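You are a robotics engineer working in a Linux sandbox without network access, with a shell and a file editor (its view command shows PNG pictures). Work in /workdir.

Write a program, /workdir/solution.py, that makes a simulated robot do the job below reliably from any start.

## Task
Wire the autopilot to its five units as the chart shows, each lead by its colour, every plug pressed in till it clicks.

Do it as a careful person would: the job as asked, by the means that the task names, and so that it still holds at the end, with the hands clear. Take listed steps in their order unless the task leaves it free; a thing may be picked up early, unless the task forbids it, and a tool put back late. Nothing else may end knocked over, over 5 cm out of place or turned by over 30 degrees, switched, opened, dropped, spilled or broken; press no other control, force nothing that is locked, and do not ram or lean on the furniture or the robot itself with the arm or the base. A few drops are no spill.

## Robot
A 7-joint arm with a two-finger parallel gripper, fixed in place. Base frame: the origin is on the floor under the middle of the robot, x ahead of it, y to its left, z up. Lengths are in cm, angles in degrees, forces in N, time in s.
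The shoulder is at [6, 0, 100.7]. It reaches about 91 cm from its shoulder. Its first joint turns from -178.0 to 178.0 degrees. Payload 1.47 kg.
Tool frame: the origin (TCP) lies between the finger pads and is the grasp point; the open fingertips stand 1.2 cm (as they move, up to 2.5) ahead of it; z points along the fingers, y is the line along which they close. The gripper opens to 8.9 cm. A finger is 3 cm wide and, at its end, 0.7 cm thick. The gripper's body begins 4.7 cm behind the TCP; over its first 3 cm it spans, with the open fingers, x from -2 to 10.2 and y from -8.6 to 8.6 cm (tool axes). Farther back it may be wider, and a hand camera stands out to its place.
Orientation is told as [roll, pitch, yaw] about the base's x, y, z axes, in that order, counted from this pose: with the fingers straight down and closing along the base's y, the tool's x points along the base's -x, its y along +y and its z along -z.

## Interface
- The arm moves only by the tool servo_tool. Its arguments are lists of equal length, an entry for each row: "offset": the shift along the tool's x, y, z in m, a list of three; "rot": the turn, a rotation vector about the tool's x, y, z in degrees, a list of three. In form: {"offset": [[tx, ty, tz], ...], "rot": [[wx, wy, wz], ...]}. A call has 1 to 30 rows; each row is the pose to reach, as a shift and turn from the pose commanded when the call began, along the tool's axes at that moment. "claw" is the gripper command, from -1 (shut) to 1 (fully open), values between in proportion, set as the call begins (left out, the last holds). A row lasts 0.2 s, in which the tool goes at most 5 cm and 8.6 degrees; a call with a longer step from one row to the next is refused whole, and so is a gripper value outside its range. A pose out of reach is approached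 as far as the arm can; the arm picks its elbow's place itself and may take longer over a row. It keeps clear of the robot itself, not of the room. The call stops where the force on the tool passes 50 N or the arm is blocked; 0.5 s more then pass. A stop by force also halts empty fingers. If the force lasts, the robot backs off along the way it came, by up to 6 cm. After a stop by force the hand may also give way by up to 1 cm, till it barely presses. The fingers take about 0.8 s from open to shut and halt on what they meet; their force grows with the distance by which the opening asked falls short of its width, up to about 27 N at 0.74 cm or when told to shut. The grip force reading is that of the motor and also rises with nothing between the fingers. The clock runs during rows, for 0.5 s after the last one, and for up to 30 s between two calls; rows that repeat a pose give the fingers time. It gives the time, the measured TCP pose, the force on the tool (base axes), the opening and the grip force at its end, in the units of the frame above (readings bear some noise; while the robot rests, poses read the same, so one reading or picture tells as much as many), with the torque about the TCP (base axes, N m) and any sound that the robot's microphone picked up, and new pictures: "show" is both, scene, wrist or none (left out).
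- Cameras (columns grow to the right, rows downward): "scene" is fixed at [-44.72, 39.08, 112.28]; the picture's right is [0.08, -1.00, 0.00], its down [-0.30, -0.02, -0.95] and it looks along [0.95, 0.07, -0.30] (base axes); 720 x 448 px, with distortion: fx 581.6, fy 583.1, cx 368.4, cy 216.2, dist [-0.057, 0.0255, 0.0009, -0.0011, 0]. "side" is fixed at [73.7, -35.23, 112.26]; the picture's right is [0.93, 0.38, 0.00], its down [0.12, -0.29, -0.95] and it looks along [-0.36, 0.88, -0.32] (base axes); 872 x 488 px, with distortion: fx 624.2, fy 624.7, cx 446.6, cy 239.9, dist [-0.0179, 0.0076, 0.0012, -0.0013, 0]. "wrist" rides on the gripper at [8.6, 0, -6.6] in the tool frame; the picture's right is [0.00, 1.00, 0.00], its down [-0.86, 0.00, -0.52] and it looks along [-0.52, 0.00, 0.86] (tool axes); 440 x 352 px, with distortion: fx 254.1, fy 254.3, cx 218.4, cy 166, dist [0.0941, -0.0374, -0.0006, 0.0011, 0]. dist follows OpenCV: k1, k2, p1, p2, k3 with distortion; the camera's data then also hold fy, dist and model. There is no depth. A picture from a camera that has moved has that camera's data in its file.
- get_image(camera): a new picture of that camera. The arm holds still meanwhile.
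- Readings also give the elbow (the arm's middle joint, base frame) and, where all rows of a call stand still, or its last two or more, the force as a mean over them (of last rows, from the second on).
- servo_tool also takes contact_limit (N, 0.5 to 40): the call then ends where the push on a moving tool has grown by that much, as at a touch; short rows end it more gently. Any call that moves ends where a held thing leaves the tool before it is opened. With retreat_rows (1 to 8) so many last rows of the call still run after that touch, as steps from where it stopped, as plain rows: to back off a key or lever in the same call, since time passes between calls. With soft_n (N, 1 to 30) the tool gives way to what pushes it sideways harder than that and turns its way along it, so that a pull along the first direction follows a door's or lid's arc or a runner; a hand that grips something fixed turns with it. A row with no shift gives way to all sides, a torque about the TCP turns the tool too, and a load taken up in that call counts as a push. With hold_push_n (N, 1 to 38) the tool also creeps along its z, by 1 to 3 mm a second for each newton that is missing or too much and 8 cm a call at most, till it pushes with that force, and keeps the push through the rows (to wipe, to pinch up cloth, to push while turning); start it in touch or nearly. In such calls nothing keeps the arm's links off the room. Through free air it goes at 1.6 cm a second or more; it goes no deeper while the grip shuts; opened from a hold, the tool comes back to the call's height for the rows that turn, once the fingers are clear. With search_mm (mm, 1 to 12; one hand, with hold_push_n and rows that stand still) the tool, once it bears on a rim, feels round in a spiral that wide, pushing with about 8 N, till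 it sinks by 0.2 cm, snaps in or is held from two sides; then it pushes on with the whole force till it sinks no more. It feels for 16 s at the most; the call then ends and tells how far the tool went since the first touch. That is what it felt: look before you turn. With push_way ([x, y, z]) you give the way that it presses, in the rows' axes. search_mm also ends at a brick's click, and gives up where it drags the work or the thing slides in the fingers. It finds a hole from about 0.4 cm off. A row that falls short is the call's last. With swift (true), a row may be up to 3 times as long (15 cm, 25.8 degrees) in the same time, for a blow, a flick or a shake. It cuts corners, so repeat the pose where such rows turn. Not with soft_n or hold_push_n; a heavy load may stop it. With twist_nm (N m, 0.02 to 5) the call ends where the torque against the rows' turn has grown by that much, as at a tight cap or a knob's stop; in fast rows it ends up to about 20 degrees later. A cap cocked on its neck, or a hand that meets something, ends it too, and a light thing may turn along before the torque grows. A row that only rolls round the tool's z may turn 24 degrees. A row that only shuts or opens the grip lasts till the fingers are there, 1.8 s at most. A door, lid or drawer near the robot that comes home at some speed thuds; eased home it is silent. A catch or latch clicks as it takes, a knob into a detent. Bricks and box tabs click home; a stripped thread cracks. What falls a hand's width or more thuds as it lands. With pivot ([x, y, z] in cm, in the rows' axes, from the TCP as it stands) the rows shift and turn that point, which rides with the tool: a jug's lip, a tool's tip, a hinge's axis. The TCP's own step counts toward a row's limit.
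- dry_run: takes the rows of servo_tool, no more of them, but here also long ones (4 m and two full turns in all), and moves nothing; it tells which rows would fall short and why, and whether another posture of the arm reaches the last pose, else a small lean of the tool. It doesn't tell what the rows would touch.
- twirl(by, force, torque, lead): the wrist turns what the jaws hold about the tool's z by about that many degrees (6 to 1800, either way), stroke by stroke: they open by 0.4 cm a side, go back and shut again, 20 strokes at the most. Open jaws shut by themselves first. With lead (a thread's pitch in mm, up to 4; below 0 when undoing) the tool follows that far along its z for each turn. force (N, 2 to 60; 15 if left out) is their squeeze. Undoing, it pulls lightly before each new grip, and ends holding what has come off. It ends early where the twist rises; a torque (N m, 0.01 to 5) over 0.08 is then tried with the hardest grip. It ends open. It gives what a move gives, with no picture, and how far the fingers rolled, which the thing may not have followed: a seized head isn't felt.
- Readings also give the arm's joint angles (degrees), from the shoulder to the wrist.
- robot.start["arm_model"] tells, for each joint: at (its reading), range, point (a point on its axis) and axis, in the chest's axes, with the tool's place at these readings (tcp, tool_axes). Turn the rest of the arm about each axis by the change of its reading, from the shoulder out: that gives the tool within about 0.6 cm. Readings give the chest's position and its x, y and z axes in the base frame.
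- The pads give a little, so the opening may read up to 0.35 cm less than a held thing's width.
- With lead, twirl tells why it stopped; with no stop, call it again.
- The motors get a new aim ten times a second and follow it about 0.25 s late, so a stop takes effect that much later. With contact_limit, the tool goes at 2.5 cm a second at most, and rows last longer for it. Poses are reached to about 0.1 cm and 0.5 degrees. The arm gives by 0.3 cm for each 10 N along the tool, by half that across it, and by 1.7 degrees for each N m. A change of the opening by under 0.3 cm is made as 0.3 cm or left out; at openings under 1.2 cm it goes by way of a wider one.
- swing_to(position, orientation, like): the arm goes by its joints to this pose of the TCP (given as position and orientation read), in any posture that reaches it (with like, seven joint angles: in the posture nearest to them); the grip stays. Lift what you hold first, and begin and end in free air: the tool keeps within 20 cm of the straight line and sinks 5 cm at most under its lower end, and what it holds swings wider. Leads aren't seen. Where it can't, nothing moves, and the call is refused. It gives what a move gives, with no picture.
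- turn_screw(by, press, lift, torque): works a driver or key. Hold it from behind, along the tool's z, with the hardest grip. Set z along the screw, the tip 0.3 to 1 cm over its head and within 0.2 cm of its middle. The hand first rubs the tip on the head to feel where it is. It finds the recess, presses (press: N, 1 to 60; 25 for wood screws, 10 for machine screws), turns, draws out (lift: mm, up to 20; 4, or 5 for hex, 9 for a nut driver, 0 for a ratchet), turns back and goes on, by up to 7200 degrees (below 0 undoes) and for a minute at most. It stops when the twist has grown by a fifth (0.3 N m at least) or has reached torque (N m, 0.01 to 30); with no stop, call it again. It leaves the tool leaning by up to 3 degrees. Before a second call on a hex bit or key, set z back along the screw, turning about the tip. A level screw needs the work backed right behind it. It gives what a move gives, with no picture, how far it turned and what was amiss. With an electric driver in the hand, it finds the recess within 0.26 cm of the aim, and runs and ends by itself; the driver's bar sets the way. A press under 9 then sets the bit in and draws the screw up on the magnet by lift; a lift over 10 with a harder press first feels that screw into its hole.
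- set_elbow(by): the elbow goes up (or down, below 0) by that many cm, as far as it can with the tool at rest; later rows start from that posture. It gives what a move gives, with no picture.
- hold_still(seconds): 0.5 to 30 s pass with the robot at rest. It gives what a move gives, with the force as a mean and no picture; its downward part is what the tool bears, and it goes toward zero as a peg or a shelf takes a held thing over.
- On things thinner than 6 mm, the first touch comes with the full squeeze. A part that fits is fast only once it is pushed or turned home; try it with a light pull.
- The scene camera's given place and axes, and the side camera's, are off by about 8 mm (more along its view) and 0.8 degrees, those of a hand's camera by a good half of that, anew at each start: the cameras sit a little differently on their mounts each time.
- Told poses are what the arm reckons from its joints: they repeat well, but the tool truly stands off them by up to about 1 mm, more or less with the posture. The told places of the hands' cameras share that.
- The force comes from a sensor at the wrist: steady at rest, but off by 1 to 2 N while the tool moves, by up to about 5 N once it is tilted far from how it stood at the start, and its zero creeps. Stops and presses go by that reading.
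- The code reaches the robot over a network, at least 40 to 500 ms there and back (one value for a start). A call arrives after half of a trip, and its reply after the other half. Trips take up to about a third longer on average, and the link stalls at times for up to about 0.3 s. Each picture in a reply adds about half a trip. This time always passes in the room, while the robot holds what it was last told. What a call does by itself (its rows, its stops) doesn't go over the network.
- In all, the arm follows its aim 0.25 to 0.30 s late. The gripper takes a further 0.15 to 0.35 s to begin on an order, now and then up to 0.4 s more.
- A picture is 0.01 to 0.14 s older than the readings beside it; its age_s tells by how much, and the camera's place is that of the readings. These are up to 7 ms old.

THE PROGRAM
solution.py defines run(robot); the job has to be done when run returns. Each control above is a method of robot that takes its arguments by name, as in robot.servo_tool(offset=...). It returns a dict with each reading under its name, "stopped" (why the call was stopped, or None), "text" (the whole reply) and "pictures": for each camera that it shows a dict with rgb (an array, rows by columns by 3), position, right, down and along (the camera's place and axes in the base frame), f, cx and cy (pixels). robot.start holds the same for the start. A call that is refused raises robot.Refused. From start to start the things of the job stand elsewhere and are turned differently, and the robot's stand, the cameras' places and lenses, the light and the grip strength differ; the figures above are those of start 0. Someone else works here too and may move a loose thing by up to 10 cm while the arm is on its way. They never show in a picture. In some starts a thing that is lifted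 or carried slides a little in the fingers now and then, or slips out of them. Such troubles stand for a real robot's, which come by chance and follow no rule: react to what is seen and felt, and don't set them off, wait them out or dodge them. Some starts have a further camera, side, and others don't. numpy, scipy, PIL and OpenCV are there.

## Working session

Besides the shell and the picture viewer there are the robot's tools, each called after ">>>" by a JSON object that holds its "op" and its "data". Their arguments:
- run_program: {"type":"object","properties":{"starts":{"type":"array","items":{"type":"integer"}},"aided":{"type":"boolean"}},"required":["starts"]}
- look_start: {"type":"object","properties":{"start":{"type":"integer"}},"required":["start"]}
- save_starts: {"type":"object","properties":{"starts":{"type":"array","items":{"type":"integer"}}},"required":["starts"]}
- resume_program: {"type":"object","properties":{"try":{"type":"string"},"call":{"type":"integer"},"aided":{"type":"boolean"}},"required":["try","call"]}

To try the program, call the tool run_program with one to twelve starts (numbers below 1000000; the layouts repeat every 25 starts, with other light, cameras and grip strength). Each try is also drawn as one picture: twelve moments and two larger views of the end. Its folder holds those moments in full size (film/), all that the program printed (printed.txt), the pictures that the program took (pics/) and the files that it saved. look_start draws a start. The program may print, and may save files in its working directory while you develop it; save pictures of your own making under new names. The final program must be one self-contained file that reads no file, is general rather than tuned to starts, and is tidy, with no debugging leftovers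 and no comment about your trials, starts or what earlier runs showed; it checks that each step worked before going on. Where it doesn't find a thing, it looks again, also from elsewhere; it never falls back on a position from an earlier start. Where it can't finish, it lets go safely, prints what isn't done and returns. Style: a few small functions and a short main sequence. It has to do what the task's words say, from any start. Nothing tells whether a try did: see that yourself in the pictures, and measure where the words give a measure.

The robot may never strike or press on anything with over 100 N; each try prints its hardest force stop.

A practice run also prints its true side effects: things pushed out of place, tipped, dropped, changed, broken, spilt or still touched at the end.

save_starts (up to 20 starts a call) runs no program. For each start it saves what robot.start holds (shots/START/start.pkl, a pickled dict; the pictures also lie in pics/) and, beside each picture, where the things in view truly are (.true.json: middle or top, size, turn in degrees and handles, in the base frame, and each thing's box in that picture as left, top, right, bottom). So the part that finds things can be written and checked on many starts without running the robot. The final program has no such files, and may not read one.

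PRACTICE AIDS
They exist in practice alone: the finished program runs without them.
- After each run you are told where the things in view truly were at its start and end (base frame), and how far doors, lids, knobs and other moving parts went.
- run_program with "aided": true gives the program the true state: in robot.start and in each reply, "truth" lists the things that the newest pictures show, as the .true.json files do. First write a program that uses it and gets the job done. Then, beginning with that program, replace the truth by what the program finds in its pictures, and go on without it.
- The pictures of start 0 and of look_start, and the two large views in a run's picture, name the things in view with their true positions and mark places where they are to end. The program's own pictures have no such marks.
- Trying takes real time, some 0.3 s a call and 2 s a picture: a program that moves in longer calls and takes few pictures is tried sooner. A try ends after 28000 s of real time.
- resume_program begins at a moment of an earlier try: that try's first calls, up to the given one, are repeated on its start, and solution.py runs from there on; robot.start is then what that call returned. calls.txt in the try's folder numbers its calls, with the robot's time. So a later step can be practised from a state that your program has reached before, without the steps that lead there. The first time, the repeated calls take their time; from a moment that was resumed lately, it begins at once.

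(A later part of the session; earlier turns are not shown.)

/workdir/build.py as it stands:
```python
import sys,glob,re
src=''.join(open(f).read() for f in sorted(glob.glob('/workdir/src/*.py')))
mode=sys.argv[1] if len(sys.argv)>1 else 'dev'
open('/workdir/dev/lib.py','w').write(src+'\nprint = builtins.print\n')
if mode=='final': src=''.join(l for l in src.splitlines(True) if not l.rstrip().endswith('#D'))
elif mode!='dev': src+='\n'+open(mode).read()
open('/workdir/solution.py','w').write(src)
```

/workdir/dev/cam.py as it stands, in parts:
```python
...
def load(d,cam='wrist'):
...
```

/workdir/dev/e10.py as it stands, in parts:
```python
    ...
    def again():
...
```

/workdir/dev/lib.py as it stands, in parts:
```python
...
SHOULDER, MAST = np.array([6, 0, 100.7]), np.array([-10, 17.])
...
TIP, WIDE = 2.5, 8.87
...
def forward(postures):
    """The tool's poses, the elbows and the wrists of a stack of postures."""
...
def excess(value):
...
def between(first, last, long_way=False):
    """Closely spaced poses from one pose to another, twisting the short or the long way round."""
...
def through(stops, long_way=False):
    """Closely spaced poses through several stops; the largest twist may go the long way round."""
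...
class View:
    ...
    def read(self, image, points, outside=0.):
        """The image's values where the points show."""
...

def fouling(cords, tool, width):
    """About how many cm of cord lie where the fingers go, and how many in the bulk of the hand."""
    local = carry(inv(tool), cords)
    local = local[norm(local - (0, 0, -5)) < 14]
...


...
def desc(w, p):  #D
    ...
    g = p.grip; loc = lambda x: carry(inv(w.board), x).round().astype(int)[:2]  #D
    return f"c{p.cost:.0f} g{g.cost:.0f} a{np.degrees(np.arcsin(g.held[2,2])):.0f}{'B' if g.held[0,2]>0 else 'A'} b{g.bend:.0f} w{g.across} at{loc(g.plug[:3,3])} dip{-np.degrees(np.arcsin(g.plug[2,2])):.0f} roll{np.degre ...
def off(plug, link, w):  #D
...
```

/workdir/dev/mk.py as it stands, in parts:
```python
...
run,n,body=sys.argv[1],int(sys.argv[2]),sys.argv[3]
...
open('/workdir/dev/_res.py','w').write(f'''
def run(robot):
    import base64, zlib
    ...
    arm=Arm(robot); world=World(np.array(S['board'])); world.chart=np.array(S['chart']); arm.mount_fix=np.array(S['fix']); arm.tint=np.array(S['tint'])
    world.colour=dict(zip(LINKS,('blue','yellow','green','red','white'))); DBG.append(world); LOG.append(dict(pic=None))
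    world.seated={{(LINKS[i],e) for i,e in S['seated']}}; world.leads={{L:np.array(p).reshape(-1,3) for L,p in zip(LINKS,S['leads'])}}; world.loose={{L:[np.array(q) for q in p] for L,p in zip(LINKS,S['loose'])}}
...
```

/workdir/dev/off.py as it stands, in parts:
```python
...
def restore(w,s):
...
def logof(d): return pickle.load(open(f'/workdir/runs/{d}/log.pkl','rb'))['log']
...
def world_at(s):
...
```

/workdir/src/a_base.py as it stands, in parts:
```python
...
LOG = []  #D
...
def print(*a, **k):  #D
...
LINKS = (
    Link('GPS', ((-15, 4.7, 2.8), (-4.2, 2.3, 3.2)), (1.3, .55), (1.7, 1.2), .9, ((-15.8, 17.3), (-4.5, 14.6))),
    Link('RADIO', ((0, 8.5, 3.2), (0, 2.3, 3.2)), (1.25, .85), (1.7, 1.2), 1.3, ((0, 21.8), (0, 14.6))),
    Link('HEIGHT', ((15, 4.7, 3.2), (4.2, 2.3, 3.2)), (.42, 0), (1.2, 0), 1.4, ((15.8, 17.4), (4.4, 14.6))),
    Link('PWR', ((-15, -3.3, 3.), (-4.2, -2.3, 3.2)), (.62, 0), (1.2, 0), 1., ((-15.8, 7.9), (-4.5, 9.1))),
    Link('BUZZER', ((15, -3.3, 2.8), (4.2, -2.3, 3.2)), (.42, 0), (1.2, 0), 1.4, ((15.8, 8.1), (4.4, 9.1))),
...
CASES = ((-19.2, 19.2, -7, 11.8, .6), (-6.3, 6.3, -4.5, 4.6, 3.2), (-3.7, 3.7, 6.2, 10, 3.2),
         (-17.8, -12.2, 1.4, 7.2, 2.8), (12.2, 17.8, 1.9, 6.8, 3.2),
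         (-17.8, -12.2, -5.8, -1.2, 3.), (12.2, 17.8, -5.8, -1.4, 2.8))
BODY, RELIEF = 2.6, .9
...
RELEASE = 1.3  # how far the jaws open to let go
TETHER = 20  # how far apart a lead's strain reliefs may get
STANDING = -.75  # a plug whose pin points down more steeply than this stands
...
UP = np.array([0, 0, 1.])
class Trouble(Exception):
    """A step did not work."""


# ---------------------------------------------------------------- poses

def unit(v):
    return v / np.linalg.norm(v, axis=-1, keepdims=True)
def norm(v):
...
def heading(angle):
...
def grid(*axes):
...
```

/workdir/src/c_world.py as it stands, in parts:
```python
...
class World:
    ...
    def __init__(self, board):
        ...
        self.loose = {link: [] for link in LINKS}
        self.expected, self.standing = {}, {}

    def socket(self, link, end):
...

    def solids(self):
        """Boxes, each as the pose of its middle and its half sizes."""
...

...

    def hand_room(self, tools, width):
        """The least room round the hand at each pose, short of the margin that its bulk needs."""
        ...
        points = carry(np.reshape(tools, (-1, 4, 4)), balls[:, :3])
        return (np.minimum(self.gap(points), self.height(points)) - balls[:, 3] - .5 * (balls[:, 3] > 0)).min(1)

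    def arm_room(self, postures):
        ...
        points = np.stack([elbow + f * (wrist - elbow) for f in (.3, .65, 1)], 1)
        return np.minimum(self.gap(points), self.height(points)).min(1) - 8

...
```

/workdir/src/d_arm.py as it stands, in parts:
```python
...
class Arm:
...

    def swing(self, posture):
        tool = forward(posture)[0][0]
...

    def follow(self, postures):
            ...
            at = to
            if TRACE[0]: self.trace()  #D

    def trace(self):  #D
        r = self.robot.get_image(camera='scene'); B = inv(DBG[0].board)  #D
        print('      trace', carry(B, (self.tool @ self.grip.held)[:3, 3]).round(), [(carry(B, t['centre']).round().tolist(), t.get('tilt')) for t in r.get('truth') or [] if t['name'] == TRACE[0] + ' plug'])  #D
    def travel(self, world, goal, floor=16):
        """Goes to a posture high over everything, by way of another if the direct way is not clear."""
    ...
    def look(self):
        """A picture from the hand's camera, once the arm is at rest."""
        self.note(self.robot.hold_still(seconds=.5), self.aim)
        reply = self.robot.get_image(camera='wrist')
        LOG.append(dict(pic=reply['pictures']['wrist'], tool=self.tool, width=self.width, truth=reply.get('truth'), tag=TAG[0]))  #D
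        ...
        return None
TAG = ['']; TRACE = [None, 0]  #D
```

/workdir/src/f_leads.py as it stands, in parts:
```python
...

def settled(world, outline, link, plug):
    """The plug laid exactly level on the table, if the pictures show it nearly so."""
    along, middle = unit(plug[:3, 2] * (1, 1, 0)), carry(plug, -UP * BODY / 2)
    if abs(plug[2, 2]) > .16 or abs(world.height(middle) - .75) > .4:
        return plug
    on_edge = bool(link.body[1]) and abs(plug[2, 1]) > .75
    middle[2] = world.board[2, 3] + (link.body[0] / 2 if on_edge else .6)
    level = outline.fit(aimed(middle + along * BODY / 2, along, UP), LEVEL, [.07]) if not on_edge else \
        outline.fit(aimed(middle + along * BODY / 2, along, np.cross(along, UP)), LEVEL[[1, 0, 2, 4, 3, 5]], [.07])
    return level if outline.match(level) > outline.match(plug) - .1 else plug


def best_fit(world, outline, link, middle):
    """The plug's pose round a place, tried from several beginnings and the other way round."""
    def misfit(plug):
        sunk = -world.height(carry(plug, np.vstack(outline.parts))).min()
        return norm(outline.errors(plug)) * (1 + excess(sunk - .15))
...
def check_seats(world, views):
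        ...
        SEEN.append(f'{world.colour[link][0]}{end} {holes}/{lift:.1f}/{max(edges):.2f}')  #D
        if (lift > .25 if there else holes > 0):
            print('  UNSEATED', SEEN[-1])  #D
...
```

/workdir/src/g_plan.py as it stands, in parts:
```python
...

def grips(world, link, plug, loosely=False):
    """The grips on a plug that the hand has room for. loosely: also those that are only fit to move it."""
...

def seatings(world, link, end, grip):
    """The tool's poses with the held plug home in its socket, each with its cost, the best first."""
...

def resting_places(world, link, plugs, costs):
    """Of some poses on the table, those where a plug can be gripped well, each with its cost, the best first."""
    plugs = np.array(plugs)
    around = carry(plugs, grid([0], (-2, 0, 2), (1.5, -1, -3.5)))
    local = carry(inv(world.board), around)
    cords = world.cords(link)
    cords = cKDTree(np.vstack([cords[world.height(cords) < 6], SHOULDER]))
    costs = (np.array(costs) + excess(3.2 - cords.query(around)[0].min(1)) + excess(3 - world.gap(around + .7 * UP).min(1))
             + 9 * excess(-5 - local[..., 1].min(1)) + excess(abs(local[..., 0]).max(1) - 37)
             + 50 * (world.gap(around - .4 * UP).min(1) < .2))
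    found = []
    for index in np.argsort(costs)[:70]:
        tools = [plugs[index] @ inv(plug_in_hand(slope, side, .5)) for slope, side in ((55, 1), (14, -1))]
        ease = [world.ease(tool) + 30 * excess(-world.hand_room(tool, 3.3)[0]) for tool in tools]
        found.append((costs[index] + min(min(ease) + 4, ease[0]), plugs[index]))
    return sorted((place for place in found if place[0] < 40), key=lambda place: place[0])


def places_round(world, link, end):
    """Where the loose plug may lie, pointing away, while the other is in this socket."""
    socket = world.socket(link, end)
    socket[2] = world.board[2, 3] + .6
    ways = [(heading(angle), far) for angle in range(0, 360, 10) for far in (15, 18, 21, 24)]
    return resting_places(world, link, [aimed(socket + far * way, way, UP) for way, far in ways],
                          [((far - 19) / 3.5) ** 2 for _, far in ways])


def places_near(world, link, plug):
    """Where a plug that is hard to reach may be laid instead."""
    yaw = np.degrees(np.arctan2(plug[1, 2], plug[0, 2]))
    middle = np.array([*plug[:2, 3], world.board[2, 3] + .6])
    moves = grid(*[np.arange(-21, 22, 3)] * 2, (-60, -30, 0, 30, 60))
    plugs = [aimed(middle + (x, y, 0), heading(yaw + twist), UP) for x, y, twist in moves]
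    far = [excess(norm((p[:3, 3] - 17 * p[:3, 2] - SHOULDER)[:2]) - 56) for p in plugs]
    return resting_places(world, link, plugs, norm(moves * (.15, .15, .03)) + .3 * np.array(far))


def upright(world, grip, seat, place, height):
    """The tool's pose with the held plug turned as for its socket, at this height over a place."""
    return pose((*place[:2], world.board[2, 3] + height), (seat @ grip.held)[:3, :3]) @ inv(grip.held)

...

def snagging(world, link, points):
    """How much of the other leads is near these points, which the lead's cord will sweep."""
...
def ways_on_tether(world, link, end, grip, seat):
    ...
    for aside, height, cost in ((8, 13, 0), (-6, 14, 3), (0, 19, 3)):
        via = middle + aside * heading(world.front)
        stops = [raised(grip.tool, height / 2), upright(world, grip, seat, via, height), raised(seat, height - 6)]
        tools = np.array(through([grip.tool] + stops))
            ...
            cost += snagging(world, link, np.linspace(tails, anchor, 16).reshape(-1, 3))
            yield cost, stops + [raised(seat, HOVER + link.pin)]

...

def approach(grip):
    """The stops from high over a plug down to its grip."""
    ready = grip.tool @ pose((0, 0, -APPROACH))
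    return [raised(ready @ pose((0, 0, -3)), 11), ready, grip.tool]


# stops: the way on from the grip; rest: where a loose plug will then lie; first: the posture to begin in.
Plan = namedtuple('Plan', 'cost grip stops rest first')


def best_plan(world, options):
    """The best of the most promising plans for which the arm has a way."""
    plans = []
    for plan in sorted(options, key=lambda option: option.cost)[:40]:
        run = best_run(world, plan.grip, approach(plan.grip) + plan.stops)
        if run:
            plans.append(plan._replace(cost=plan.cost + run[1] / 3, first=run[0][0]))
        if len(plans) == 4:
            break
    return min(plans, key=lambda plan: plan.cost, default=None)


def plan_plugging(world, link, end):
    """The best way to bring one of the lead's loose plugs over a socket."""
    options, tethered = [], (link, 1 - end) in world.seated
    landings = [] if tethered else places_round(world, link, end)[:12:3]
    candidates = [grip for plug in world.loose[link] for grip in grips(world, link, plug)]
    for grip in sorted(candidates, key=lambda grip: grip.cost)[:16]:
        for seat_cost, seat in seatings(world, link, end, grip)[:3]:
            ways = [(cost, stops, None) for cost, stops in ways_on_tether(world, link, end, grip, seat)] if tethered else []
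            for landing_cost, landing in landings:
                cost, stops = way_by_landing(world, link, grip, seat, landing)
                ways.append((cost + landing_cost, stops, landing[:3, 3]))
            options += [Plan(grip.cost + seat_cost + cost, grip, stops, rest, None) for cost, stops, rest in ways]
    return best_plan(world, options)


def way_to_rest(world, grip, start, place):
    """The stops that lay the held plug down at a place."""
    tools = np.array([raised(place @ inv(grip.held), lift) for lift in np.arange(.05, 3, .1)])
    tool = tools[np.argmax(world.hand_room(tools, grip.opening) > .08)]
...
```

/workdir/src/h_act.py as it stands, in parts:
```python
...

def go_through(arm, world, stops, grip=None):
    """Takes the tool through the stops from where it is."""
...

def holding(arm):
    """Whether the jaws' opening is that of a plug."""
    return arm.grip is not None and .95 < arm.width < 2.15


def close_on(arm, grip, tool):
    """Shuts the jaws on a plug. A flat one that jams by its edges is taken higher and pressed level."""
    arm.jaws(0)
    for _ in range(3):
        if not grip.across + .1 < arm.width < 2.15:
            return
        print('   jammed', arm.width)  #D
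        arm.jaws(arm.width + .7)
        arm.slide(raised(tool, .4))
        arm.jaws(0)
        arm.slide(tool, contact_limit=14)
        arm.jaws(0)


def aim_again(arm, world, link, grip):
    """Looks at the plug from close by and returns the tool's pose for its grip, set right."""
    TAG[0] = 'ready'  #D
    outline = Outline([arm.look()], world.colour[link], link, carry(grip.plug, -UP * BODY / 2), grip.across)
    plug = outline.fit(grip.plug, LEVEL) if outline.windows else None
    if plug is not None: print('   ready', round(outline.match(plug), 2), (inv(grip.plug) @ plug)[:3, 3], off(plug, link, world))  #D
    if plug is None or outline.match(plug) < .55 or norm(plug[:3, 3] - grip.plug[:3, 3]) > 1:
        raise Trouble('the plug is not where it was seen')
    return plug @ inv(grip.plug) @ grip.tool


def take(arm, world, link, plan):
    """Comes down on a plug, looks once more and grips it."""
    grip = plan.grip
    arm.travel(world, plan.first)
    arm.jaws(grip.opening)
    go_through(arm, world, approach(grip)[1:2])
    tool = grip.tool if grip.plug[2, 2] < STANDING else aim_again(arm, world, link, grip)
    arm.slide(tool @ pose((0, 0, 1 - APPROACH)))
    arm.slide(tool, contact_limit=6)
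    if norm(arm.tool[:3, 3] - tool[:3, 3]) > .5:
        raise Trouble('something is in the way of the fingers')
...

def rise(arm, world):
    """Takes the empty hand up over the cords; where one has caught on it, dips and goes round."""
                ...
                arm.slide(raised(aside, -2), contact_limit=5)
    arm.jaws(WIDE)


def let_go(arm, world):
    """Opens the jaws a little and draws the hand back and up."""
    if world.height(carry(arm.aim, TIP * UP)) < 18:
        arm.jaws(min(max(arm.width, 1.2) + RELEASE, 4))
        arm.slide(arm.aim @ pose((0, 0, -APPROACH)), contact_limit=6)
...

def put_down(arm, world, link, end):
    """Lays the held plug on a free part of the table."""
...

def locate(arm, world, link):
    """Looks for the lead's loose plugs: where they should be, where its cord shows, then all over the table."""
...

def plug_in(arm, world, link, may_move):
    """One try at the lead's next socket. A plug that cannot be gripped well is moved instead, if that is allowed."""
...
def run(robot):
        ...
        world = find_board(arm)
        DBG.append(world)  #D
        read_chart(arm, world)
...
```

View /workdir/dev/v.png

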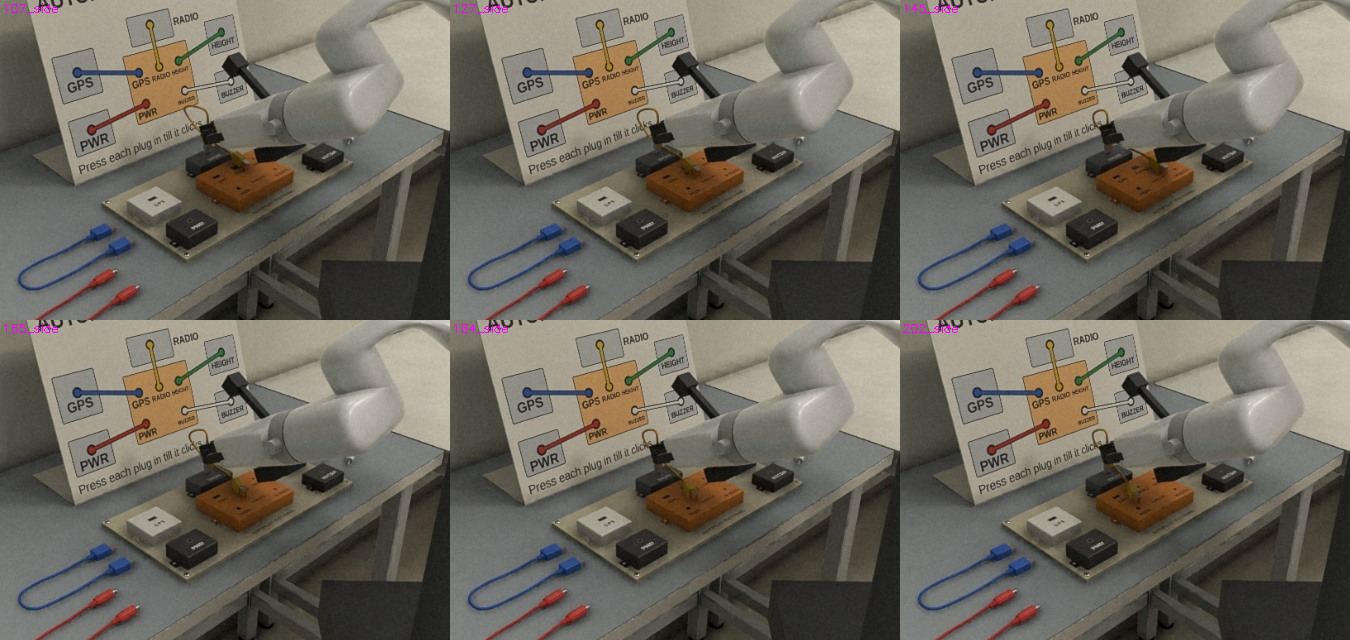

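```bash
cd /workdir && cp -r src src_bak_0520 && python3 - <<'E'
import re
def sub(f,a,b,c=1):
    s=open(f).read(); assert a in s,(f,a); open(f,'w').write(s.replace(a,b,c))
f='src/c_world.py'
sub(f,"        self.expected, self.standing = {}, {}\n","        self.expected, self.standing, self.failed = {}, {}, []\n")
sub(f,"    def solids(self):",'''    def ground(self, points):
        """The height of the top that lies under each point: the table's, the plate's or a case's."""
        x, y, _ = np.moveaxis(carry(inv(self.board), points), -1, 0)
        return np.max([top * ((x0 < x) & (x < x1) & (y0 < y) & (y < y1)) for x0, x1, y0, y1, top in CASES], 0)

    def solids(self):''')
sub(f,"    def hand_room(self, tools, width):",'''    def room(self, points):
        return np.minimum(self.gap(points), self.height(points))

    def hand_room(self, tools, width):''')
sub(f,"(np.minimum(self.gap(points), self.height(points)) - balls","(self.room(points) - balls")
sub(f,"np.minimum(self.gap(points), self.height(points)).min(1) - 8","self.room(points).min(1) - 8")
f='src/f_leads.py'
s=open(f).read()
a=s.index('def settled('); b=s.index('def best_fit(')
s=s[:a]+'''def settled(world, outline, link, plug):
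    """The plug laid exactly level, flat or on edge, if the pictures show it nearly so."""
    along, middle = unit(plug[:3, 2] * (1, 1, 0)), carry(plug, -UP * BODY / 2)
    above = world.height(middle) - world.ground(middle)
    if abs(plug[2, 2]) > .16 or abs(above - .75) > .45:
        return plug
    flat = aimed(middle + along * BODY / 2 + (.6 - above) * UP, along, UP)
    if not link.body[1]:
        level = outline.fit(flat, LEVEL, [.07])
        return level if outline.match(level) > outline.match(plug) - .1 else plug
    poses = [outline.fit(flat, LEVEL, [.07]),
             outline.fit(raised(flat, .25) @ turn(z=90), LEVEL[[1, 0, 2, 4, 3, 5]], [.07]), plug]
    return poses[np.argmax([outline.match(p) for p in poses] + np.array([.04, .04, 0]))]


'''+s[b:]
s=s.replace("sunk = -world.height(carry(plug, np.vstack(outline.parts))).min()","sunk = -world.room(carry(plug, np.vstack(outline.parts))).min()")
s=s.replace("lift > .25 if there","lift > .35 if there")
open(f,'w').write(s)
f='src/a_base.py'
sub(f,"TETHER = 20 ","DRAG = .25  # the share by which a plug that is set down gets drawn in by its cord\nTETHER = 20 ")
f='src/g_plan.py'
s=open(f).read()
a=s.index('def grips('); b=s.index('def seatings(')
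s=s[:a]+'''def squared(tool, plug):
    """A plug's pose in the tool's frame once the jaws have centred and squared it."""
    local = inv(tool) @ plug
    x, _, z, middle = (local @ pose(-UP * BODY / 2))[:3].T * (1, 0, 1)
    return aimed(middle + unit(z) * BODY / 2, z, x)


def grips(world, link, plug, loosely=False):
    """The grips on a plug that the hand has room for. loosely: also those that are only fit to move it."""
    own = carry(inv(plug), world.leads[link])
    cords = np.vstack([world.cords(link), world.leads[link][(norm(own[:, :2]) > 1.4) | (abs(own[:, 2] + 3) > 4.5)]])
    shapes = product((-40, -20, 0, 20, 40), (1, -1), (0, -18, 18, -33, 33), (0, -16, 16)) if loosely else \\
        [(slope, 1, 0, 0) for slope in (45, 50, 55, 60)] + [(slope, -1, 0, 0) for slope in (14, 20, 27, 35, 43)]
    depths = np.arange(1.3, -.2 if loosely else .42, -.04)
    for (slope, camera_side, skew, roll), (frame, across) in product(list(shapes), grip_frames(link, plug)):
        level = frame if plug[2, 2] < STANDING else aimed(plug[:3, 3], plug[:3, 2], UP)
        slanted = level @ pose(-UP * BODY / 2) @ turn(x=skew) @ turn(z=roll) @ pose(UP * BODY / 2)
        tools = slanted @ [pose((-depth, 0, 0)) for depth in depths] @ inv(plug_in_hand(slope, camera_side, 0))
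        bend, found = np.clip(carry(inv(level), world.leads[link])[:, 1].mean(), -1, 1), []
        for spare in (1.4, .7):
            opening = np.hypot(*link.body) + spare + abs(skew) / 25
            fits = np.flatnonzero(world.hand_room(tools, opening) > .04)
            if not len(fits) or world.hand_room(tools[fits[0]] @ pose((0, 0, -APPROACH)), opening)[0] < 0:
                continue
            tool, depth = tools[fits[0]], depths[fits[0]]
            cost = (fouling(cords, tool, opening) @ (6, .5) + 1.4 - spare + (abs(skew) + abs(roll)) / 10
                    + 6 * excess(1.3 - contact(slope, max(depth, .3))) + excess(5 * (.55 - depth))
                    + sum(8 * excess(1 - norm(carry(old, -8 * UP) - carry(tool, -8 * UP)) / 5) for old in world.failed))
            found.append(Grip(cost, frame, tool, squared(tool, level), opening, across, bend))
        if found:
            grip = min(found, key=lambda grip: grip.cost)
            if (cost := grip.cost + world.ease(grip.tool)) < 50:
                yield grip._replace(cost=cost)


'''+s[b:]
a=s.index('def resting_places('); b=s.index('def snagging(')
s=s[:a]+'''def resting_places(world, link, plugs, costs):
    """Of some poses on the table, those where a plug can be gripped well, each with its cost, the best first.
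    Those over a case are laid on its top."""
    around = carry(np.array(plugs), grid([0], (-3, 0, 3), (2, -1, -3.5)))
    ground = world.ground(around)
    around[..., 2] += ground
    local = carry(inv(world.board), around)
    cords = world.cords(link)
    cords = cKDTree(np.vstack([cords[world.height(cords) < 8], SHOULDER]))
    costs = (np.array(costs) + excess(2.6 - cords.query(around)[0].min(1))
             + excess(3.5 - world.gap(around + 3 * UP).min(1)) + 40 * np.ptp(ground, axis=1)
             + 9 * excess(-6 - local[..., 1].min(1)) + excess(abs(local[..., 0]).max(1) - 37))
    found = []
    for index in np.argsort(costs)[:60]:
        plug = raised(plugs[index], ground[index].max())
        tools = [plug @ inv(plug_in_hand(slope, side, .5)) for slope, side in ((55, 1), (14, -1))]
        ease = [world.ease(tool) + 30 * excess(-world.hand_room(tool, 3.5)[0]) for tool in tools]
        found.append((costs[index] + min(min(ease) + 2, ease[0]), plug))
    return sorted((place for place in found if place[0] < 40), key=lambda place: place[0])


def places_round(world, link, end):
    """Where the loose plug may lie, pointing away, while the other is in this socket."""
    socket = world.socket(link, end)
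    socket[2] = world.board[2, 3] + .6
    ways = [(heading(world.front + angle), far) for angle in range(0, 360, 10) for far in (9, 13, 16, 19)]
    return resting_places(world, link, [aimed(socket + far * way, way, UP) for way, far in ways],
                          [((far - 15.5) / 4) ** 2 for _, far in ways])


def places_near(world, link, plug):
    """Where a plug that is hard to reach may be laid instead."""
    yaw = np.degrees(np.arctan2(plug[1, 2], plug[0, 2]))
    middle = np.array([*plug[:2, 3], world.board[2, 3] + .6])
    moves = grid(*[np.arange(-21, 22, 3)] * 2, (-60, -30, 0, 30, 60))
    plugs = [aimed(middle + (x, y, 0), heading(yaw + twist), UP) for x, y, twist in moves]
    far = [excess(norm((p[:3, 3] - 17 * p[:3, 2] - SHOULDER)[:2]) - 56) for p in plugs]
    return resting_places(world, link, plugs, norm(moves * (.15, .15, .03)) + .3 * np.array(far))


def bringing(grip, tool, place):
    """The pose, turned as this one, that has the held plug at a place."""
    return pose(place - (tool @ grip.held)[:3, 3]) @ tool


def ways_by_landing(world, link, grip, seat, places):
    """The stops for a lead's first plug, each with its cost: the lead is hung over a place, the other plug is
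    set down there, and the lead is drawn on to the socket. It lands best on the side to which its cord curves."""
    plug = seat @ grip.held
    side = grip.bend * plug[:3, 1]
    for (cost, place), tool in product(places, (seat, aimed((0, 0, 0), -UP, np.cross(UP, seat[:3, 1])))):
        if fouling(carry(place, grid((0, 1.4), (-2, 0, 2), (0, -2, -4))), seat, grip.across + RELEASE).any():
            continue
        steep = -(tool @ grip.held)[2, 2]
        landing = place[:3, 3] + DRAG * (place[:3, 3] - plug[:3, 3]) * (1, 1, 0)
        hanging = 1.8 * side - 3.3 * (1 + np.sqrt(abs(1 - steep ** 2))) * plug[:3, 0] - (29.4 - 8.6 * steep) * UP
        touch = bringing(grip, tool, landing - hanging)
        lifted = between(raised(grip.tool, 10), raised(touch, 3))
        lifted = lifted[len(lifted) // 2]
        lifted[2, 3] = touch[2, 3] + 2
        cost += 4 * excess(.3 - side @ place[:3, 2]) + snagging(world, link, np.linspace(landing, plug[:3, 3] + 8 * UP, 20))
        yield cost, [raised(grip.tool, 10), lifted, raised(touch, 3), raised(touch, -1.5), raised(seat, 6)], place[:3, 3]


'''+s[b:]
s=s.replace('''        via = middle + aside * heading(world.front)
        stops = [raised(grip.tool, height / 2), upright(world, grip, seat, via, height), raised(seat, height - 6)]''','''        via = middle + aside * heading(world.front) + (height - world.height(middle)) * UP
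        stops = [raised(grip.tool, height / 2), bringing(grip, seat, via), raised(seat, height - 6)]''')
s=s.replace("            yield cost, stops + [raised(seat, HOVER + link.pin)]","            yield cost, stops, None")
a=s.index('def approach(')
s=s[:a]+'''def approach(grip):
    """The stops from high over a plug down to its grip."""
    ready = grip.tool @ pose((0, 0, -APPROACH))
    inward = unit(SHOULDER - ready[:3, 3]) * (1, 1, 0) * np.clip(norm(SHOULDER - ready[:3, 3]) - 68, 0, 6)
    return [pose(11 * UP + inward) @ ready @ pose((0, 0, -3)), ready]


# stops: the way on from the grip; rest: where a loose plug will then lie; run: the postures on the way.
Plan = namedtuple('Plan', 'cost grip stops rest run')


def best_plan(world, options, start):
    """The best of the most promising plans for which the arm has a way.
    start: the arm's posture if it holds the plug already."""
    plans = []
    for plan in sorted(options, key=lambda option: option.cost)[:40]:
        before = approach(plan.grip) if start is None else []
        run = best_run(world, plan.grip, before + [plan.grip.tool] + plan.stops, start)
        if run:
            plans.append(plan._replace(cost=plan.cost + run[1] / 3, run=run[0]))
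        if len(plans) == 5:
            break
    return min(plans, key=lambda plan: plan.cost, default=None)


def best_grips(world, link, loosely=False):
    return sorted((grip for plug in world.loose[link] for grip in grips(world, link, plug, loosely)),
                  key=lambda grip: grip.cost)


def plan_plugging(world, link, candidates, start=None):
    """The best way to bring a plug over the lead's next socket with one of these grips."""
    end, options = world.open_end(link), []
    places = [] if world.seats(link) else places_round(world, link, end)[:8:2]
    for grip in candidates:
        for seat_cost, seat in seatings(world, link, end, grip)[:3]:
            ways = ways_on_tether(world, link, end, grip, seat) if world.seats(link) else \\
                ways_by_landing(world, link, grip, seat, places)
            options += [Plan(grip.cost + seat_cost + cost, grip, stops + [raised(seat, HOVER + link.pin)], rest, None)
                        for cost, stops, rest in ways]
    return best_plan(world, options, start)


def way_to_rest(world, grip, place):
    """The stops that lay the held plug down at a place."""
    tools = np.array([raised(place @ inv(grip.held), lift) for lift in np.arange(.05, 3, .1)])
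    ends = grip.tool, tools[np.argmax(world.hand_room(tools, grip.opening) > .08)]
    height = world.ground(np.linspace(ends[0][:3, 3], ends[1][:3, 3], 20)).max() + 6
    return [raised(tool, max(height - world.height(tool[:3, 3]), 2)) for tool in ends] + [ends[1]]


def plan_moving(world, link, candidates, start=None):
    """The best way to lay a plug where it is easier to grip, with one of these grips."""
    options, places = [], {}
    for grip in candidates:
        key = grip.plug.tobytes()
        if key not in places:
            places[key] = places_round(world, link, 1 - world.open_end(link)) if world.seats(link) else \\
                places_near(world, link, grip.plug)
        options += [Plan(grip.cost + cost, grip, way_to_rest(world, grip, place), place[:3, 3], None)
                    for cost, place in places[key][:40 // len(candidates)]]
    return best_plan(world, options, start)
'''
open(f,'w').write(s)

f='src/h_act.py'
s=open(f).read()
a=s.index('def go_through('); b=s.index('def rise(')
s=s[:a]+'''def holding(arm):
    """Whether the jaws' opening is that of a plug."""
    return arm.grip is not None and .95 < arm.width < 2.2


def aim_again(arm, world, link, grip):
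    """Looks at the plug from close by and returns the grip, set right."""
    TAG[0] = 'ready'  #D
    outline = Outline([arm.look()], world.colour[link], link, carry(grip.plug, -UP * BODY / 2), grip.across)
    plug = outline.fit(grip.plug, LEVEL) if outline.windows else None
    if plug is not None: print('   ready', round(outline.match(plug), 2), (inv(grip.plug) @ plug)[:3, 3], off(plug, link, world))  #D
    if plug is None or outline.match(plug) < .55 or norm(plug[:3, 3] - grip.plug[:3, 3]) > 1:
        raise Trouble('the plug is not where it was seen')
    return grip._replace(plug=plug, tool=plug @ inv(grip.plug) @ grip.tool)


def close_on(arm, world, link, grip, sizes):
    """Shuts the jaws on a plug till they hold it by one of these sizes, if any are named.
    A flat plug may jam by its edges or roll the wrong way: then the jaws come again, shifted or rolled."""
    level = grip.plug if grip.plug[2, 2] < STANDING else aimed(grip.plug[:3, 3], grip.plug[:3, 2], UP)
    middle, least = carry(level, -UP * BODY / 2), 0
    for shift, roll in ((0, 0), (.8, 0), (-.8, 0), (0, 18), (0, -18), (0, 0)):
        tool = raised(level @ pose((0, shift, 0)) @ turn(z=roll) @ inv(level) @ grip.tool, abs(roll) / 30)
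        if arm.grip:
            if world.hand_room(tool, grip.opening)[0] < 0:
                continue
            arm.jaws(grip.opening)
            arm.slide(tool, contact_limit=8)
        arm.jaws(0)
        across = next((size for size in link.body if abs(arm.width - size) < .15), arm.width)
        if link.body[1] and across < 2.2:
            least = max(least, .95 if across > 1.8 else (sum(link.body) - across) / 2)
        plug = raised(level, np.clip(least + world.ground(middle) - world.height(middle), 0, .4))
        arm.grip = grip._replace(tool=arm.aim, held=squared(arm.tool, plug), across=across)
        if not sizes or across in sizes or not holding(arm) or grip.plug[2, 2] < STANDING:
            return
        print('   jammed', arm.width)  #D


def take(arm, world, link, plan, sizes):
    """Comes down on a plug, looks once more and grips it."""
    grip = plan.grip
    arm.travel(world, plan.run[0])
    arm.jaws(grip.opening)
    arm.follow(plan.run[1:len(through(approach(grip)))])
    if grip.plug[2, 2] > STANDING:
        grip = aim_again(arm, world, link, grip)
    arm.slide(grip.tool @ pose((0, 0, 1 - APPROACH)))
    arm.slide(grip.tool, contact_limit=6)
    if norm(arm.tool[:3, 3] - grip.tool[:3, 3]) > .5:
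        TAG[0] = 'blocked'; arm.look(); print('   blocked', (inv(grip.tool) @ arm.tool)[:3, 3], arm.reply['wrist_force'], str(arm.reply['stopped'])[:60])  #D
        raise Trouble('something is in the way of the fingers')
    close_on(arm, world, link, grip, sizes)
    TAG[0] = 'grip'; arm.look()  #D
    print('   grip', arm.width, (inv(grip.tool) @ arm.tool)[:3, 3], off(arm.tool @ arm.grip.held, link, world))  #D
    if not holding(arm):
        raise Trouble('the grip missed the plug')


def carry_out(arm, world, link, plan):
    """Carries the held plug along the plan's way; at its top the hanging lead may come to rest."""
    world.leads[link] = np.zeros((0, 3))
    if plan.rest is not None:
        world.expected[link] = plan.rest
    top = len(plan.run) - forward(plan.run[::-1])[0][:, 2, 3].round(1).argmax()
    arm.follow(plan.run[:top])
    arm.wait(4)
    arm.follow(plan.run[top:])


'''+s[b:]
a=s.index('def put_down('); b=s.index('def locate(')
s=s[:a]+s[b:]
a=s.index('def plug_in('); b=s.index('def run(')
s=s[:a]+'''def choose(world, link, may_move):
    """The plan for the lead's next socket, or one that moves a plug that cannot be gripped well, and which it is."""
    plugging = plan_plugging(world, link, best_grips(world, link))
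    limit = np.inf if plugging is None else (plugging.cost - 12) * may_move
    moving = plan_moving(world, link, best_grips(world, link, True)[:10]) if limit > 13 else None
    print(world.colour[link], world.open_end(link), 'plan', desc(world, plugging), 'move', desc(world, moving), 't', DBG[1].reply['clock'], 'n', len(LOG)); LOG[-1]['state'] = snap(world)  #D
    return (moving, False) if moving and moving.cost < limit else (plugging, True)


def plug_in(arm, world, link, may_move):
    """One try at the lead's next socket."""
    world.loose[link] = world.standing.pop(link, None) or world.loose[link]
    locate(arm, world, link)
    end, world.expected[link] = world.open_end(link), world.loose[link][0][:3, 3]
    plan, plugging = choose(world, link, may_move)
    if plan is None:
        raise OutOfReach('the plug is out of reach')
    world.expected[link] = plan.grip.plug[:3, 3]
    world.failed.append(plan.grip.tool)
    sizes = [size for size in link.body if plugging and size and seatings(world, link, end, plan.grip._replace(across=size))]
    take(arm, world, link, plan, sizes)
    plan = plan_plugging(world, link, [arm.grip], arm.joints) if arm.grip.across in sizes else None
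    if plugging: print('   then', desc(world, plan))  #D
    if plan:
        carry_out(arm, world, link, plan)
        press_home(arm, world, link, end)
        world.seated.add((link, end))
        world.failed.clear()
        let_go(arm, world)


def put_down(arm, world, link):
    """Lays the held plug where it is easy to grip again."""
    grip = arm.grip._replace(tool=arm.aim)
    plan = plan_moving(world, link, [grip], arm.joints)
    print('   put', desc(world, plan))  #D
    if plan:
        carry_out(arm, world, link, plan)


def unplug(world, link):
    """Takes the lead's seated plug as the one to grip next, so that the lead gets laid out anew."""
    print('  UNPLUG')  #D
    world.standing[link] = world.seats(link)
    world.seated -= {(link, 0), (link, 1)}


def connect(arm, world, link):
    """Plugs in both ends of a lead, the unit's first, and looks whether they hold."""
    stuck = 0
    for attempt in range(12):
        try:
            plug_in(arm, world, link, attempt % 3 < 2)
        except (Trouble, arm.robot.Refused) as trouble:
            print('  TROUBLE', str(trouble)[:100], 't', arm.reply['clock'])  #D
            stuck += isinstance(trouble, OutOfReach)
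        if holding(arm):
            with suppress(Trouble, arm.robot.Refused):
                put_down(arm, world, link)
        let_go(arm, world)
        world.loose[link] = []
        if stuck == 2 and world.seats(link):
            unplug(world, link)
            stuck = 0
        if world.open_end(link) is None:
            TAG[0] = 'done'  #D
            survey(arm, world, (world.socket(link, 0) + world.socket(link, 1)) / 2)
        if world.open_end(link) is None or stuck > 2:
            return


def wire_all(arm, world):
    """Works through the leads, then again through any that are not home.
    The back row goes first, from its middle out, as the hand leans over the front row."""
    for _ in range(3):
        tried = []
        while waiting := [link for link in world.unfinished() if link not in tried]:
            tried.append(min(waiting, key=lambda link: abs(link.sockets[1][0]) - link.sockets[1][1]))
            connect(arm, world, tried[-1])
        TAG[0] = 'done'  #D
        survey(arm, world, world.board[:3, 3])
        if not world.unfinished():
            return


'''+s[b:]
s=s.replace("        DBG.append(world)  #D","        DBG.extend([world, arm])  #D")
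s=s.replace('''    if world.height(carry(arm.aim, TIP * UP)) < 18:
        arm.jaws(min''','''    if world.height(carry(arm.aim, TIP * UP)) < 18:
        arm.jaws(min''')
s=s.replace("    arm.jaws(WIDE)\n\n\ndef let_go","    if arm.width < WIDE - .5:\n        arm.jaws(WIDE)\n\n\ndef let_go")
open(f,'w').write(s)
sub('src/a_base.py','''    """A step did not work."""
''','''    """A step did not work."""


class OutOfReach(Trouble):
    """The hand cannot get at a plug."""
''')
f='src/d_arm.py'
sub(f,"    def swing(self, posture):",'''    def wait(self, seconds):
        self.note(self.robot.hold_still(seconds=seconds), self.aim)

    def swing(self, posture):''')
sub(f,"        self.note(self.robot.hold_still(seconds=.5), self.aim)\n","        self.wait(.5)\n")
s=open(f).read()
s=s.replace("            if TRACE[0]: self.trace()  #D\n","")
a=s.index("    def trace(self)"); b=s.index("    def travel(")
s=s[:a]+s[b:]
s=s.replace("; TRACE = [None, 0]","")
open(f,'w').write(s)
sub('dev/mk.py',"DBG.append(world)","DBG.extend([world, arm])")
E
python3 build.py; cat > dev/t15.py <<'E'
from off import *
import sys
class A: reply={'clock':0}
DBG.extend([None,A]); LOG.append({})
seen=set()
for s in pickle.load(open('states018.pkl','rb')):
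    if s['li']!=int(sys.argv[1]) or s['end']!=0 or s['run'] in seen: continue
    seen.add(s['run']); w,L=world_at(s)
    D=logof('018_'+s['run'][-8:]); restore(w,[l for l in D if 'state' in l][0]['state']) if L is LINKS[1] else 0
    t=time.time(); P=places_round(w,L,0)[:8:2]
    print(s['run'][-3:],[(int(c),*carry(inv(w.board),p[:3,3]).round().astype(int).tolist()) for c,p in P],end=' ')
    choose(w,L,True); print('   ',round(time.time()-t,1))
E
cd dev; python3 t15.py 1
```

```text
200 [(4, 0, -1, 4), (4, -2, 0, 4), (9, 9, 8, 1), (12, 10, 17, 1)] yellow 0 plan none move c30 g21 a-0B b-1 w1.7 at[-26  12] dip-0 roll-0 rest[-30   0] t 0 n 1
    6.6
201 [(4, 0, -1, 4), (4, -2, 0, 4), (8, 10, 17, 1), (9, 9, 8, 1)] yellow 0 plan none move c11 g2 a-20A b-1 w1.7 at[-25   9] dip-0 roll-0 rest[-27   3] t 0 n 1
    5.3
202 [(4, 0, 0, 4), (4, -2, 0, 4), (8, -10, 17, 1), (9, -9, 8, 1)] yellow 0 plan none move c6 g3 a-20A b-1 w1.7 at[-28  13] dip-0 roll-0 rest[-24  13] t 0 n 1
    5.3
203 [(4, 0, 0, 4), (4, -2, 0, 4), (9, 9, 8, 1), (19, 2, 17, 1)] yellow 0 plan c25 g6 a50B b-1 w1.7 at[-26  11] dip-0 roll0 rest[0 0] move c5 g3 a-20A b1 w1.7 at[-27  14] dip-0 roll0 rest[-22  14] t 0 n 1
    8.2
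204 [(4, 0, 0, 4), (4, -2, 0, 4), (9, 9, 8, 1), (30, -16, 11, 1)] yellow 0 plan none move c8 g3 a-20B b-1 w1.7 at[-24  14] dip-0 roll0 rest[-24   9] t 0 n 1
    4.8
205 [(4, 0, 0, 4), (4, -2, 0, 4), (9, 9, 8, 1), (15, 2, 17, 1)] yellow 0 plan c22 g4 a60B b-1 w1.7 at[-24   2] dip-0 roll0 rest[0 0] move none t 0 n 1
    2.5
206 [(4, -14, 16, 1), (4, 2, 0, 4), (5, 14, 16, 1), (6, -10, 17, 1)] yellow 0 plan none move c12 g3 a-20B b-1 w1.7 at[-27  12] dip-0 roll0 rest[-27  -1] t 0 n 1
    4.2
208 [(4, 0, 0, 4), (4, -2, 0, 4), (9, 9, 8, 1), (30, -16, 11, 1)] yellow 0 plan none move c7 g3 a-20A b-1 w1.7 at[-26  13] dip-0 roll0 rest[-24  11] t 0 n 1
    4.1
209 [(4, 0, -1, 4), (4, -2, 0, 4), (9, -9, 8, 1), (26, -2, 17, 1)] yellow 0 plan none move c10 g3 a20B b-1 w1.7 at[-24   9] dip-0 roll-0 rest[-26  12] t 0 n 1
    5.2
210 [(2, -16, 18, 1), (4, 2, 0, 4), (7, -14, 16, 1), (9, 9, 8, 1)] yellow 0 plan none move none t 0 n 1
    3.9
211 [(4, 0, 0, 4), (4, -2, 0, 4), (9, -9, 8, 1), (15, -10, 17, 1)] yellow 0 plan c25 g8 a60B b-1 w1.7 at[-23   9] dip-0 roll0 rest[0 0] move none t 0 n 1
    2.2
212 [(4, 0, -1, 4), (4, -2, 0, 4), (9, 9, 8, 1), (23, -2, 17, 1)] yellow 0 plan c23 g7 a35A b-1 w1.7 at[-24   9] dip-0 roll0 rest[ 0 -1] move none t 0 n 1
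    2.8
```

```bash
cd /workdir/dev && cat > t16.py <<'E'
from off import *
import sys,lib
for r in sys.argv[1:]:
    d='018_start'+r; D=pickle.load(open(f'../runs/{d}/log.pkl','rb')); s=dict(board=D['board'],chart=D['chart'],state=[l for l in D['log'] if 'state' in l][0]['state'],li=1)
    w,L=world_at(s); P=places_round(w,L,0)[:1]
    for g in best_grips(w,L):
        S=seatings(w,L,0,g); print(r,desc(w,Plan(0,g,0,None,0)),len(S),end=': ')
        for c,seat in S[:1]:
            for cost,stops,rest in ways_by_landing(w,L,g,seat,P):
                st=approach(g)+[g.tool]+stops
                print(np.array([min(w.ease(t),99) for t in st]).astype(int).tolist(),'room',w.hand_room(np.array(through(st)),1.7).min().round(1),'run',(lambda x: x and round(x[1]))(best_run(w,g,st)),end=' | ')
        print()
E
python3 t16.py 201 202 210
```

```text
201 c0 g1 a14A b-1 w1.7 at[-25   9] dip-0 roll-0 0: 
201 c0 g4 a20A b-1 w1.7 at[-25   9] dip-0 roll-0 0: 
202 c0 g1 a14A b-1 w1.7 at[-28  13] dip-0 roll-0 0: 
202 c0 g3 a20A b-1 w1.7 at[-28  13] dip-0 roll-0 0: 
202 c0 g4 a14A b1 w1.7 at[-28  18] dip-0 roll-0 0: 
202 c0 g8 a27A b-1 w1.7 at[-28  13] dip-0 roll-0 1: [99, 99, 2, 1, 0, 5, 10, 1] room 0.0 run None | [99, 99, 2, 1, 0, 0, 0, 1] room 0.0 run None | 
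210 c0 g6 a14A b1 w1.7 at[-14  22] dip-0 roll-0 0: 
210 c0 g10 a14A b-1 w1.7 at[-16  18] dip-0 roll0 0: 
210 c0 g11 a20A b-1 w1.7 at[-16  18] dip-0 roll0 0: 
```

```bash
cd /workdir && python3 - <<'E'
def sub(f,a,b,c=1):
    s=open(f).read(); assert a in s,(f,a); open(f,'w').write(s.replace(a,b,c))
f='src/g_plan.py'
sub(f,'''

def fouling(''','''# The slopes at which a plug is gripped for plugging, by the camera's side: that of its cord, or of its pin.
SLOPES = {-1: (14, 20, 27, 35, 43), 1: (55, 50, 60, 45)}


def fouling(''')
sub(f,'''    shapes = product((-40, -20, 0, 20, 40), (1, -1), (0, -18, 18, -33, 33), (0, -16, 16)) if loosely else \\
        [(slope, 1, 0, 0) for slope in (45, 50, 55, 60)] + [(slope, -1, 0, 0) for slope in (14, 20, 27, 35, 43)]''',
'''    shapes = [(slope, side, 0, 0) for side in SLOPES for slope in SLOPES[side]]
    if loosely:
        shapes = list(product((-40, -20, 0, 20, 40), (1, -1), (0, -18, 18, -33, 33), (0, -16, 16)))''')
sub(f,"product(list(shapes), grip_frames","product(shapes, grip_frames")
s=open(f).read()
a=s.index('def seatings('); b=s.index('def resting_places(')
s=s[:a]+'''def seatings(world, link, end, held, across):
    """The tool's poses with the held plug home in its socket, each with its cost, the best first."""
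    leans = range(-120, 121, 15) if not link.body[1] else (0, 180) if across == link.body[0] else (90, 270)
    cords, found = world.cords(link), []
    for lean in leans:
        tool = world.home(link, end, lean) @ inv(held)
        way = np.array([tool, tool @ pose((0, 0, -APPROACH)), raised(tool, 6)])
        if world.hand_room(way, across + RELEASE).min() > 0:
            cost = world.ease(tool) + fouling(cords, tool, across + RELEASE) @ (2, .6) + excess(abs(lean) / 90)
            found.append((cost, tool))
    return sorted((seat for seat in found if seat[0] < 30), key=lambda seat: seat[0])


def usual_holds(world, link, end):
    """For each side of the camera, the first hold with which the hand has room at this socket."""
    holds = [[plug_in_hand(slope, side, .5) for slope in SLOPES[side]] for side in SLOPES]
    return [next((held for held in some if seatings(world, link, end, held, link.body[0])), some[0]) for some in holds]


'''+s[b:]
open(f,'w').write(s)
sub(f,"def resting_places(world, link, plugs, costs):","def resting_places(world, link, end, plugs, costs):")
sub(f,"where a plug can be gripped well, each with its cost, the best first.\n    Those over","where a plug can be gripped well for this socket, each with its cost,\n    the best first. Those over")
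sub(f,'''    found = []
    for index in np.argsort(costs)[:60]:
        plug = raised(plugs[index], ground[index].max())
        tools = [plug @ inv(plug_in_hand(slope, side, .5)) for slope, side in ((55, 1), (14, -1))]
        ease = [world.ease(tool) + 30 * excess(-world.hand_room(tool, 3.5)[0]) for tool in tools]
        found.append((costs[index] + min(min(ease) + 2, ease[0]), plug))''','''    holds, found = usual_holds(world, link, end), []
    for index in np.argsort(costs)[:100]:
        plug = raised(plugs[index], ground[index].max())
        tools = plug @ inv(holds)
        ease = [world.ease(tool) for tool in tools] + 30 * excess(-world.hand_room(tools, 3.5))
        found.append((costs[index] + min(ease.min() + 2, ease.mean()), plug))''')
sub(f,"resting_places(world, link, [aimed(socket","resting_places(world, link, 1 - end, [aimed(socket")
sub(f,"resting_places(world, link, plugs, norm(moves","resting_places(world, link, 0, plugs, norm(moves")
sub(f,"(-60, -30, 0, 30, 60))\n    plugs","(-80, -55, -30, 0, 30, 55, 80))\n    plugs")
sub(f,"seatings(world, link, end, grip)[:3]","seatings(world, link, end, grip.held, grip.across)[:3]")
sub('src/h_act.py',"seatings(world, link, end, plan.grip._replace(across=size))","seatings(world, link, end, plan.grip.held, size)")
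E
python3 build.py; cd dev; sed -i 's/seatings(w,L,0,g)/seatings(w,L,0,g.held,g.across)/' t16.py; sed -i 's/rest{loc(p.rest)}"/rest{loc(p.rest)}"/' lib.py; python3 t15.py 1 | grep -v '^   '; cat > t17.py <<'E'
import json,glob,pickle,numpy as np
from lib import *
for s in range(25):
    T=json.load(open(glob.glob(f'/workdir/shots/{s}/pics/*scene.true.json')[0])); T=T if isinstance(T,list) else T.get('things',T)
    print(s,[(round(float(norm(np.array(t['centre'][:2])-SHOULDER[:2]))),int((t['yaw']+90-np.degrees(np.arctan2(t['centre'][1],t['centre'][0]-6))+180)%360-180)) for t in T if t['name']=='yellow plug'],end='; ')
E
python3 t17.py
```

```text
200 [(4, 0, -1, 4), (4, -2, 0, 4), (9, 9, 8, 1), (12, 10, 17, 1)] yellow 0 plan none move c30 g21 a-0B b-1 w1.7 at[-26  12] dip-0 roll-0 rest[-24   6] t 0 n 1
201 [(4, 0, -1, 4), (4, -2, 0, 4), (8, 10, 17, 1), (9, 9, 8, 1)] yellow 0 plan none move c11 g2 a-20A b-1 w1.7 at[-25   9] dip-0 roll-0 rest[-23  12] t 0 n 1
202 [(4, 0, 0, 4), (4, -2, 0, 4), (8, -10, 17, 1), (9, 9, 8, 1)] yellow 0 plan none move c6 g3 a-20B b-1 w1.7 at[-28  13] dip-0 roll-0 rest[-24  13] t 0 n 1
203 [(4, 0, 0, 4), (4, -2, 0, 4), (9, -9, 9, 1), (19, 2, 17, 1)] yellow 0 plan c25 g6 a50B b-1 w1.7 at[-26  11] dip-0 roll0 rest[0 0] move c5 g3 a-20A b1 w1.7 at[-27  14] dip-0 roll0 rest[-22  14] t 0 n 1
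204 [(4, 0, 0, 4), (4, -2, 0, 4), (9, 9, 8, 1), (30, -16, 11, 1)] yellow 0 plan none move c8 g3 a-20A b-1 w1.7 at[-24  14] dip-0 roll0 rest[-24  14] t 0 n 1
205 [(4, 0, 0, 4), (4, -2, 0, 4), (9, 9, 8, 1), (15, 2, 17, 1)] yellow 0 plan c22 g4 a60B b-1 w1.7 at[-24   2] dip-0 roll0 rest[0 0] move none t 0 n 1
206 [(4, -14, 16, 1), (4, 2, 0, 4), (5, 14, 16, 1), (8, 16, 18, 1)] yellow 0 plan none move c11 g3 a-20B b-1 w1.7 at[-27  12] dip-0 roll0 rest[-24   1] t 0 n 1
208 [(4, 0, 0, 4), (4, -2, 0, 4), (9, 9, 8, 1), (30, -16, 11, 1)] yellow 0 plan none move none t 0 n 1
209 [(4, 0, -1, 4), (4, -2, 0, 4), (9, 9, 8, 1), (26, -2, 17, 1)] yellow 0 plan none move c8 g3 a20B b-1 w1.7 at[-24   9] dip-0 roll-0 rest[-33  14] t 0 n 1
210 [(2, -16, 18, 1), (4, 2, 0, 4), (7, -14, 16, 1), (9, -9, 8, 1)] yellow 0 plan none move none t 0 n 1
211 [(4, 0, 0, 4), (4, -2, 0, 4), (9, -9, 8, 1), (15, -10, 17, 1)] yellow 0 plan c25 g8 a60B b-1 w1.7 at[-23   9] dip-0 roll0 rest[0 0] move none t 0 n 1
212 [(4, 0, -1, 4), (4, -2, 0, 4), (9, 9, 8, 1), (23, -2, 17, 1)] yellow 0 plan c23 g7 a35A b-1 w1.7 at[-24   9] dip-0 roll0 rest[ 0 -1] move none t 0 n 1
0 [(76, -86), (81, -86)]; 1 [(65, -120), (69, -118)]; 2 [(63, -122), (67, -120)]; 3 [(60, -102), (63, -102)]; 4 [(64, -125), (68, -123)]; 5 [(44, -133), (47, -129)]; 6 [(70, -132), (73, -130)]; 7 [(62, -126), (66, -124)]; 8 [(67, -122), (71, -120)]; 9 [(62, -114), (66, -113)]; 10 [(63, -132), (66, -129)]; 11 [(64, -79), (68, -80)]; 12 [(58, -112), (62, -111)]; 13 [(51, -106), (55, -105)]; 14 [(60, -121), (64, -119)]; 15 [(71, -101), (75, -100)]; 16 [(64, -85), (68, -85)]; 17 [(60, -94), (64, -89)]; 18 [(63, -136), (66, -133)]; 19 [(69, -76), (74, -77)]; 20 [(69, -103), (73, -102)]; 21 [(61, -95), (65, -95)]; 22 [(66, -108), (70, -107)]; 23 [(54, -131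), (57, -128)]; 24 [(55, -129), (58, -127)]; 
```

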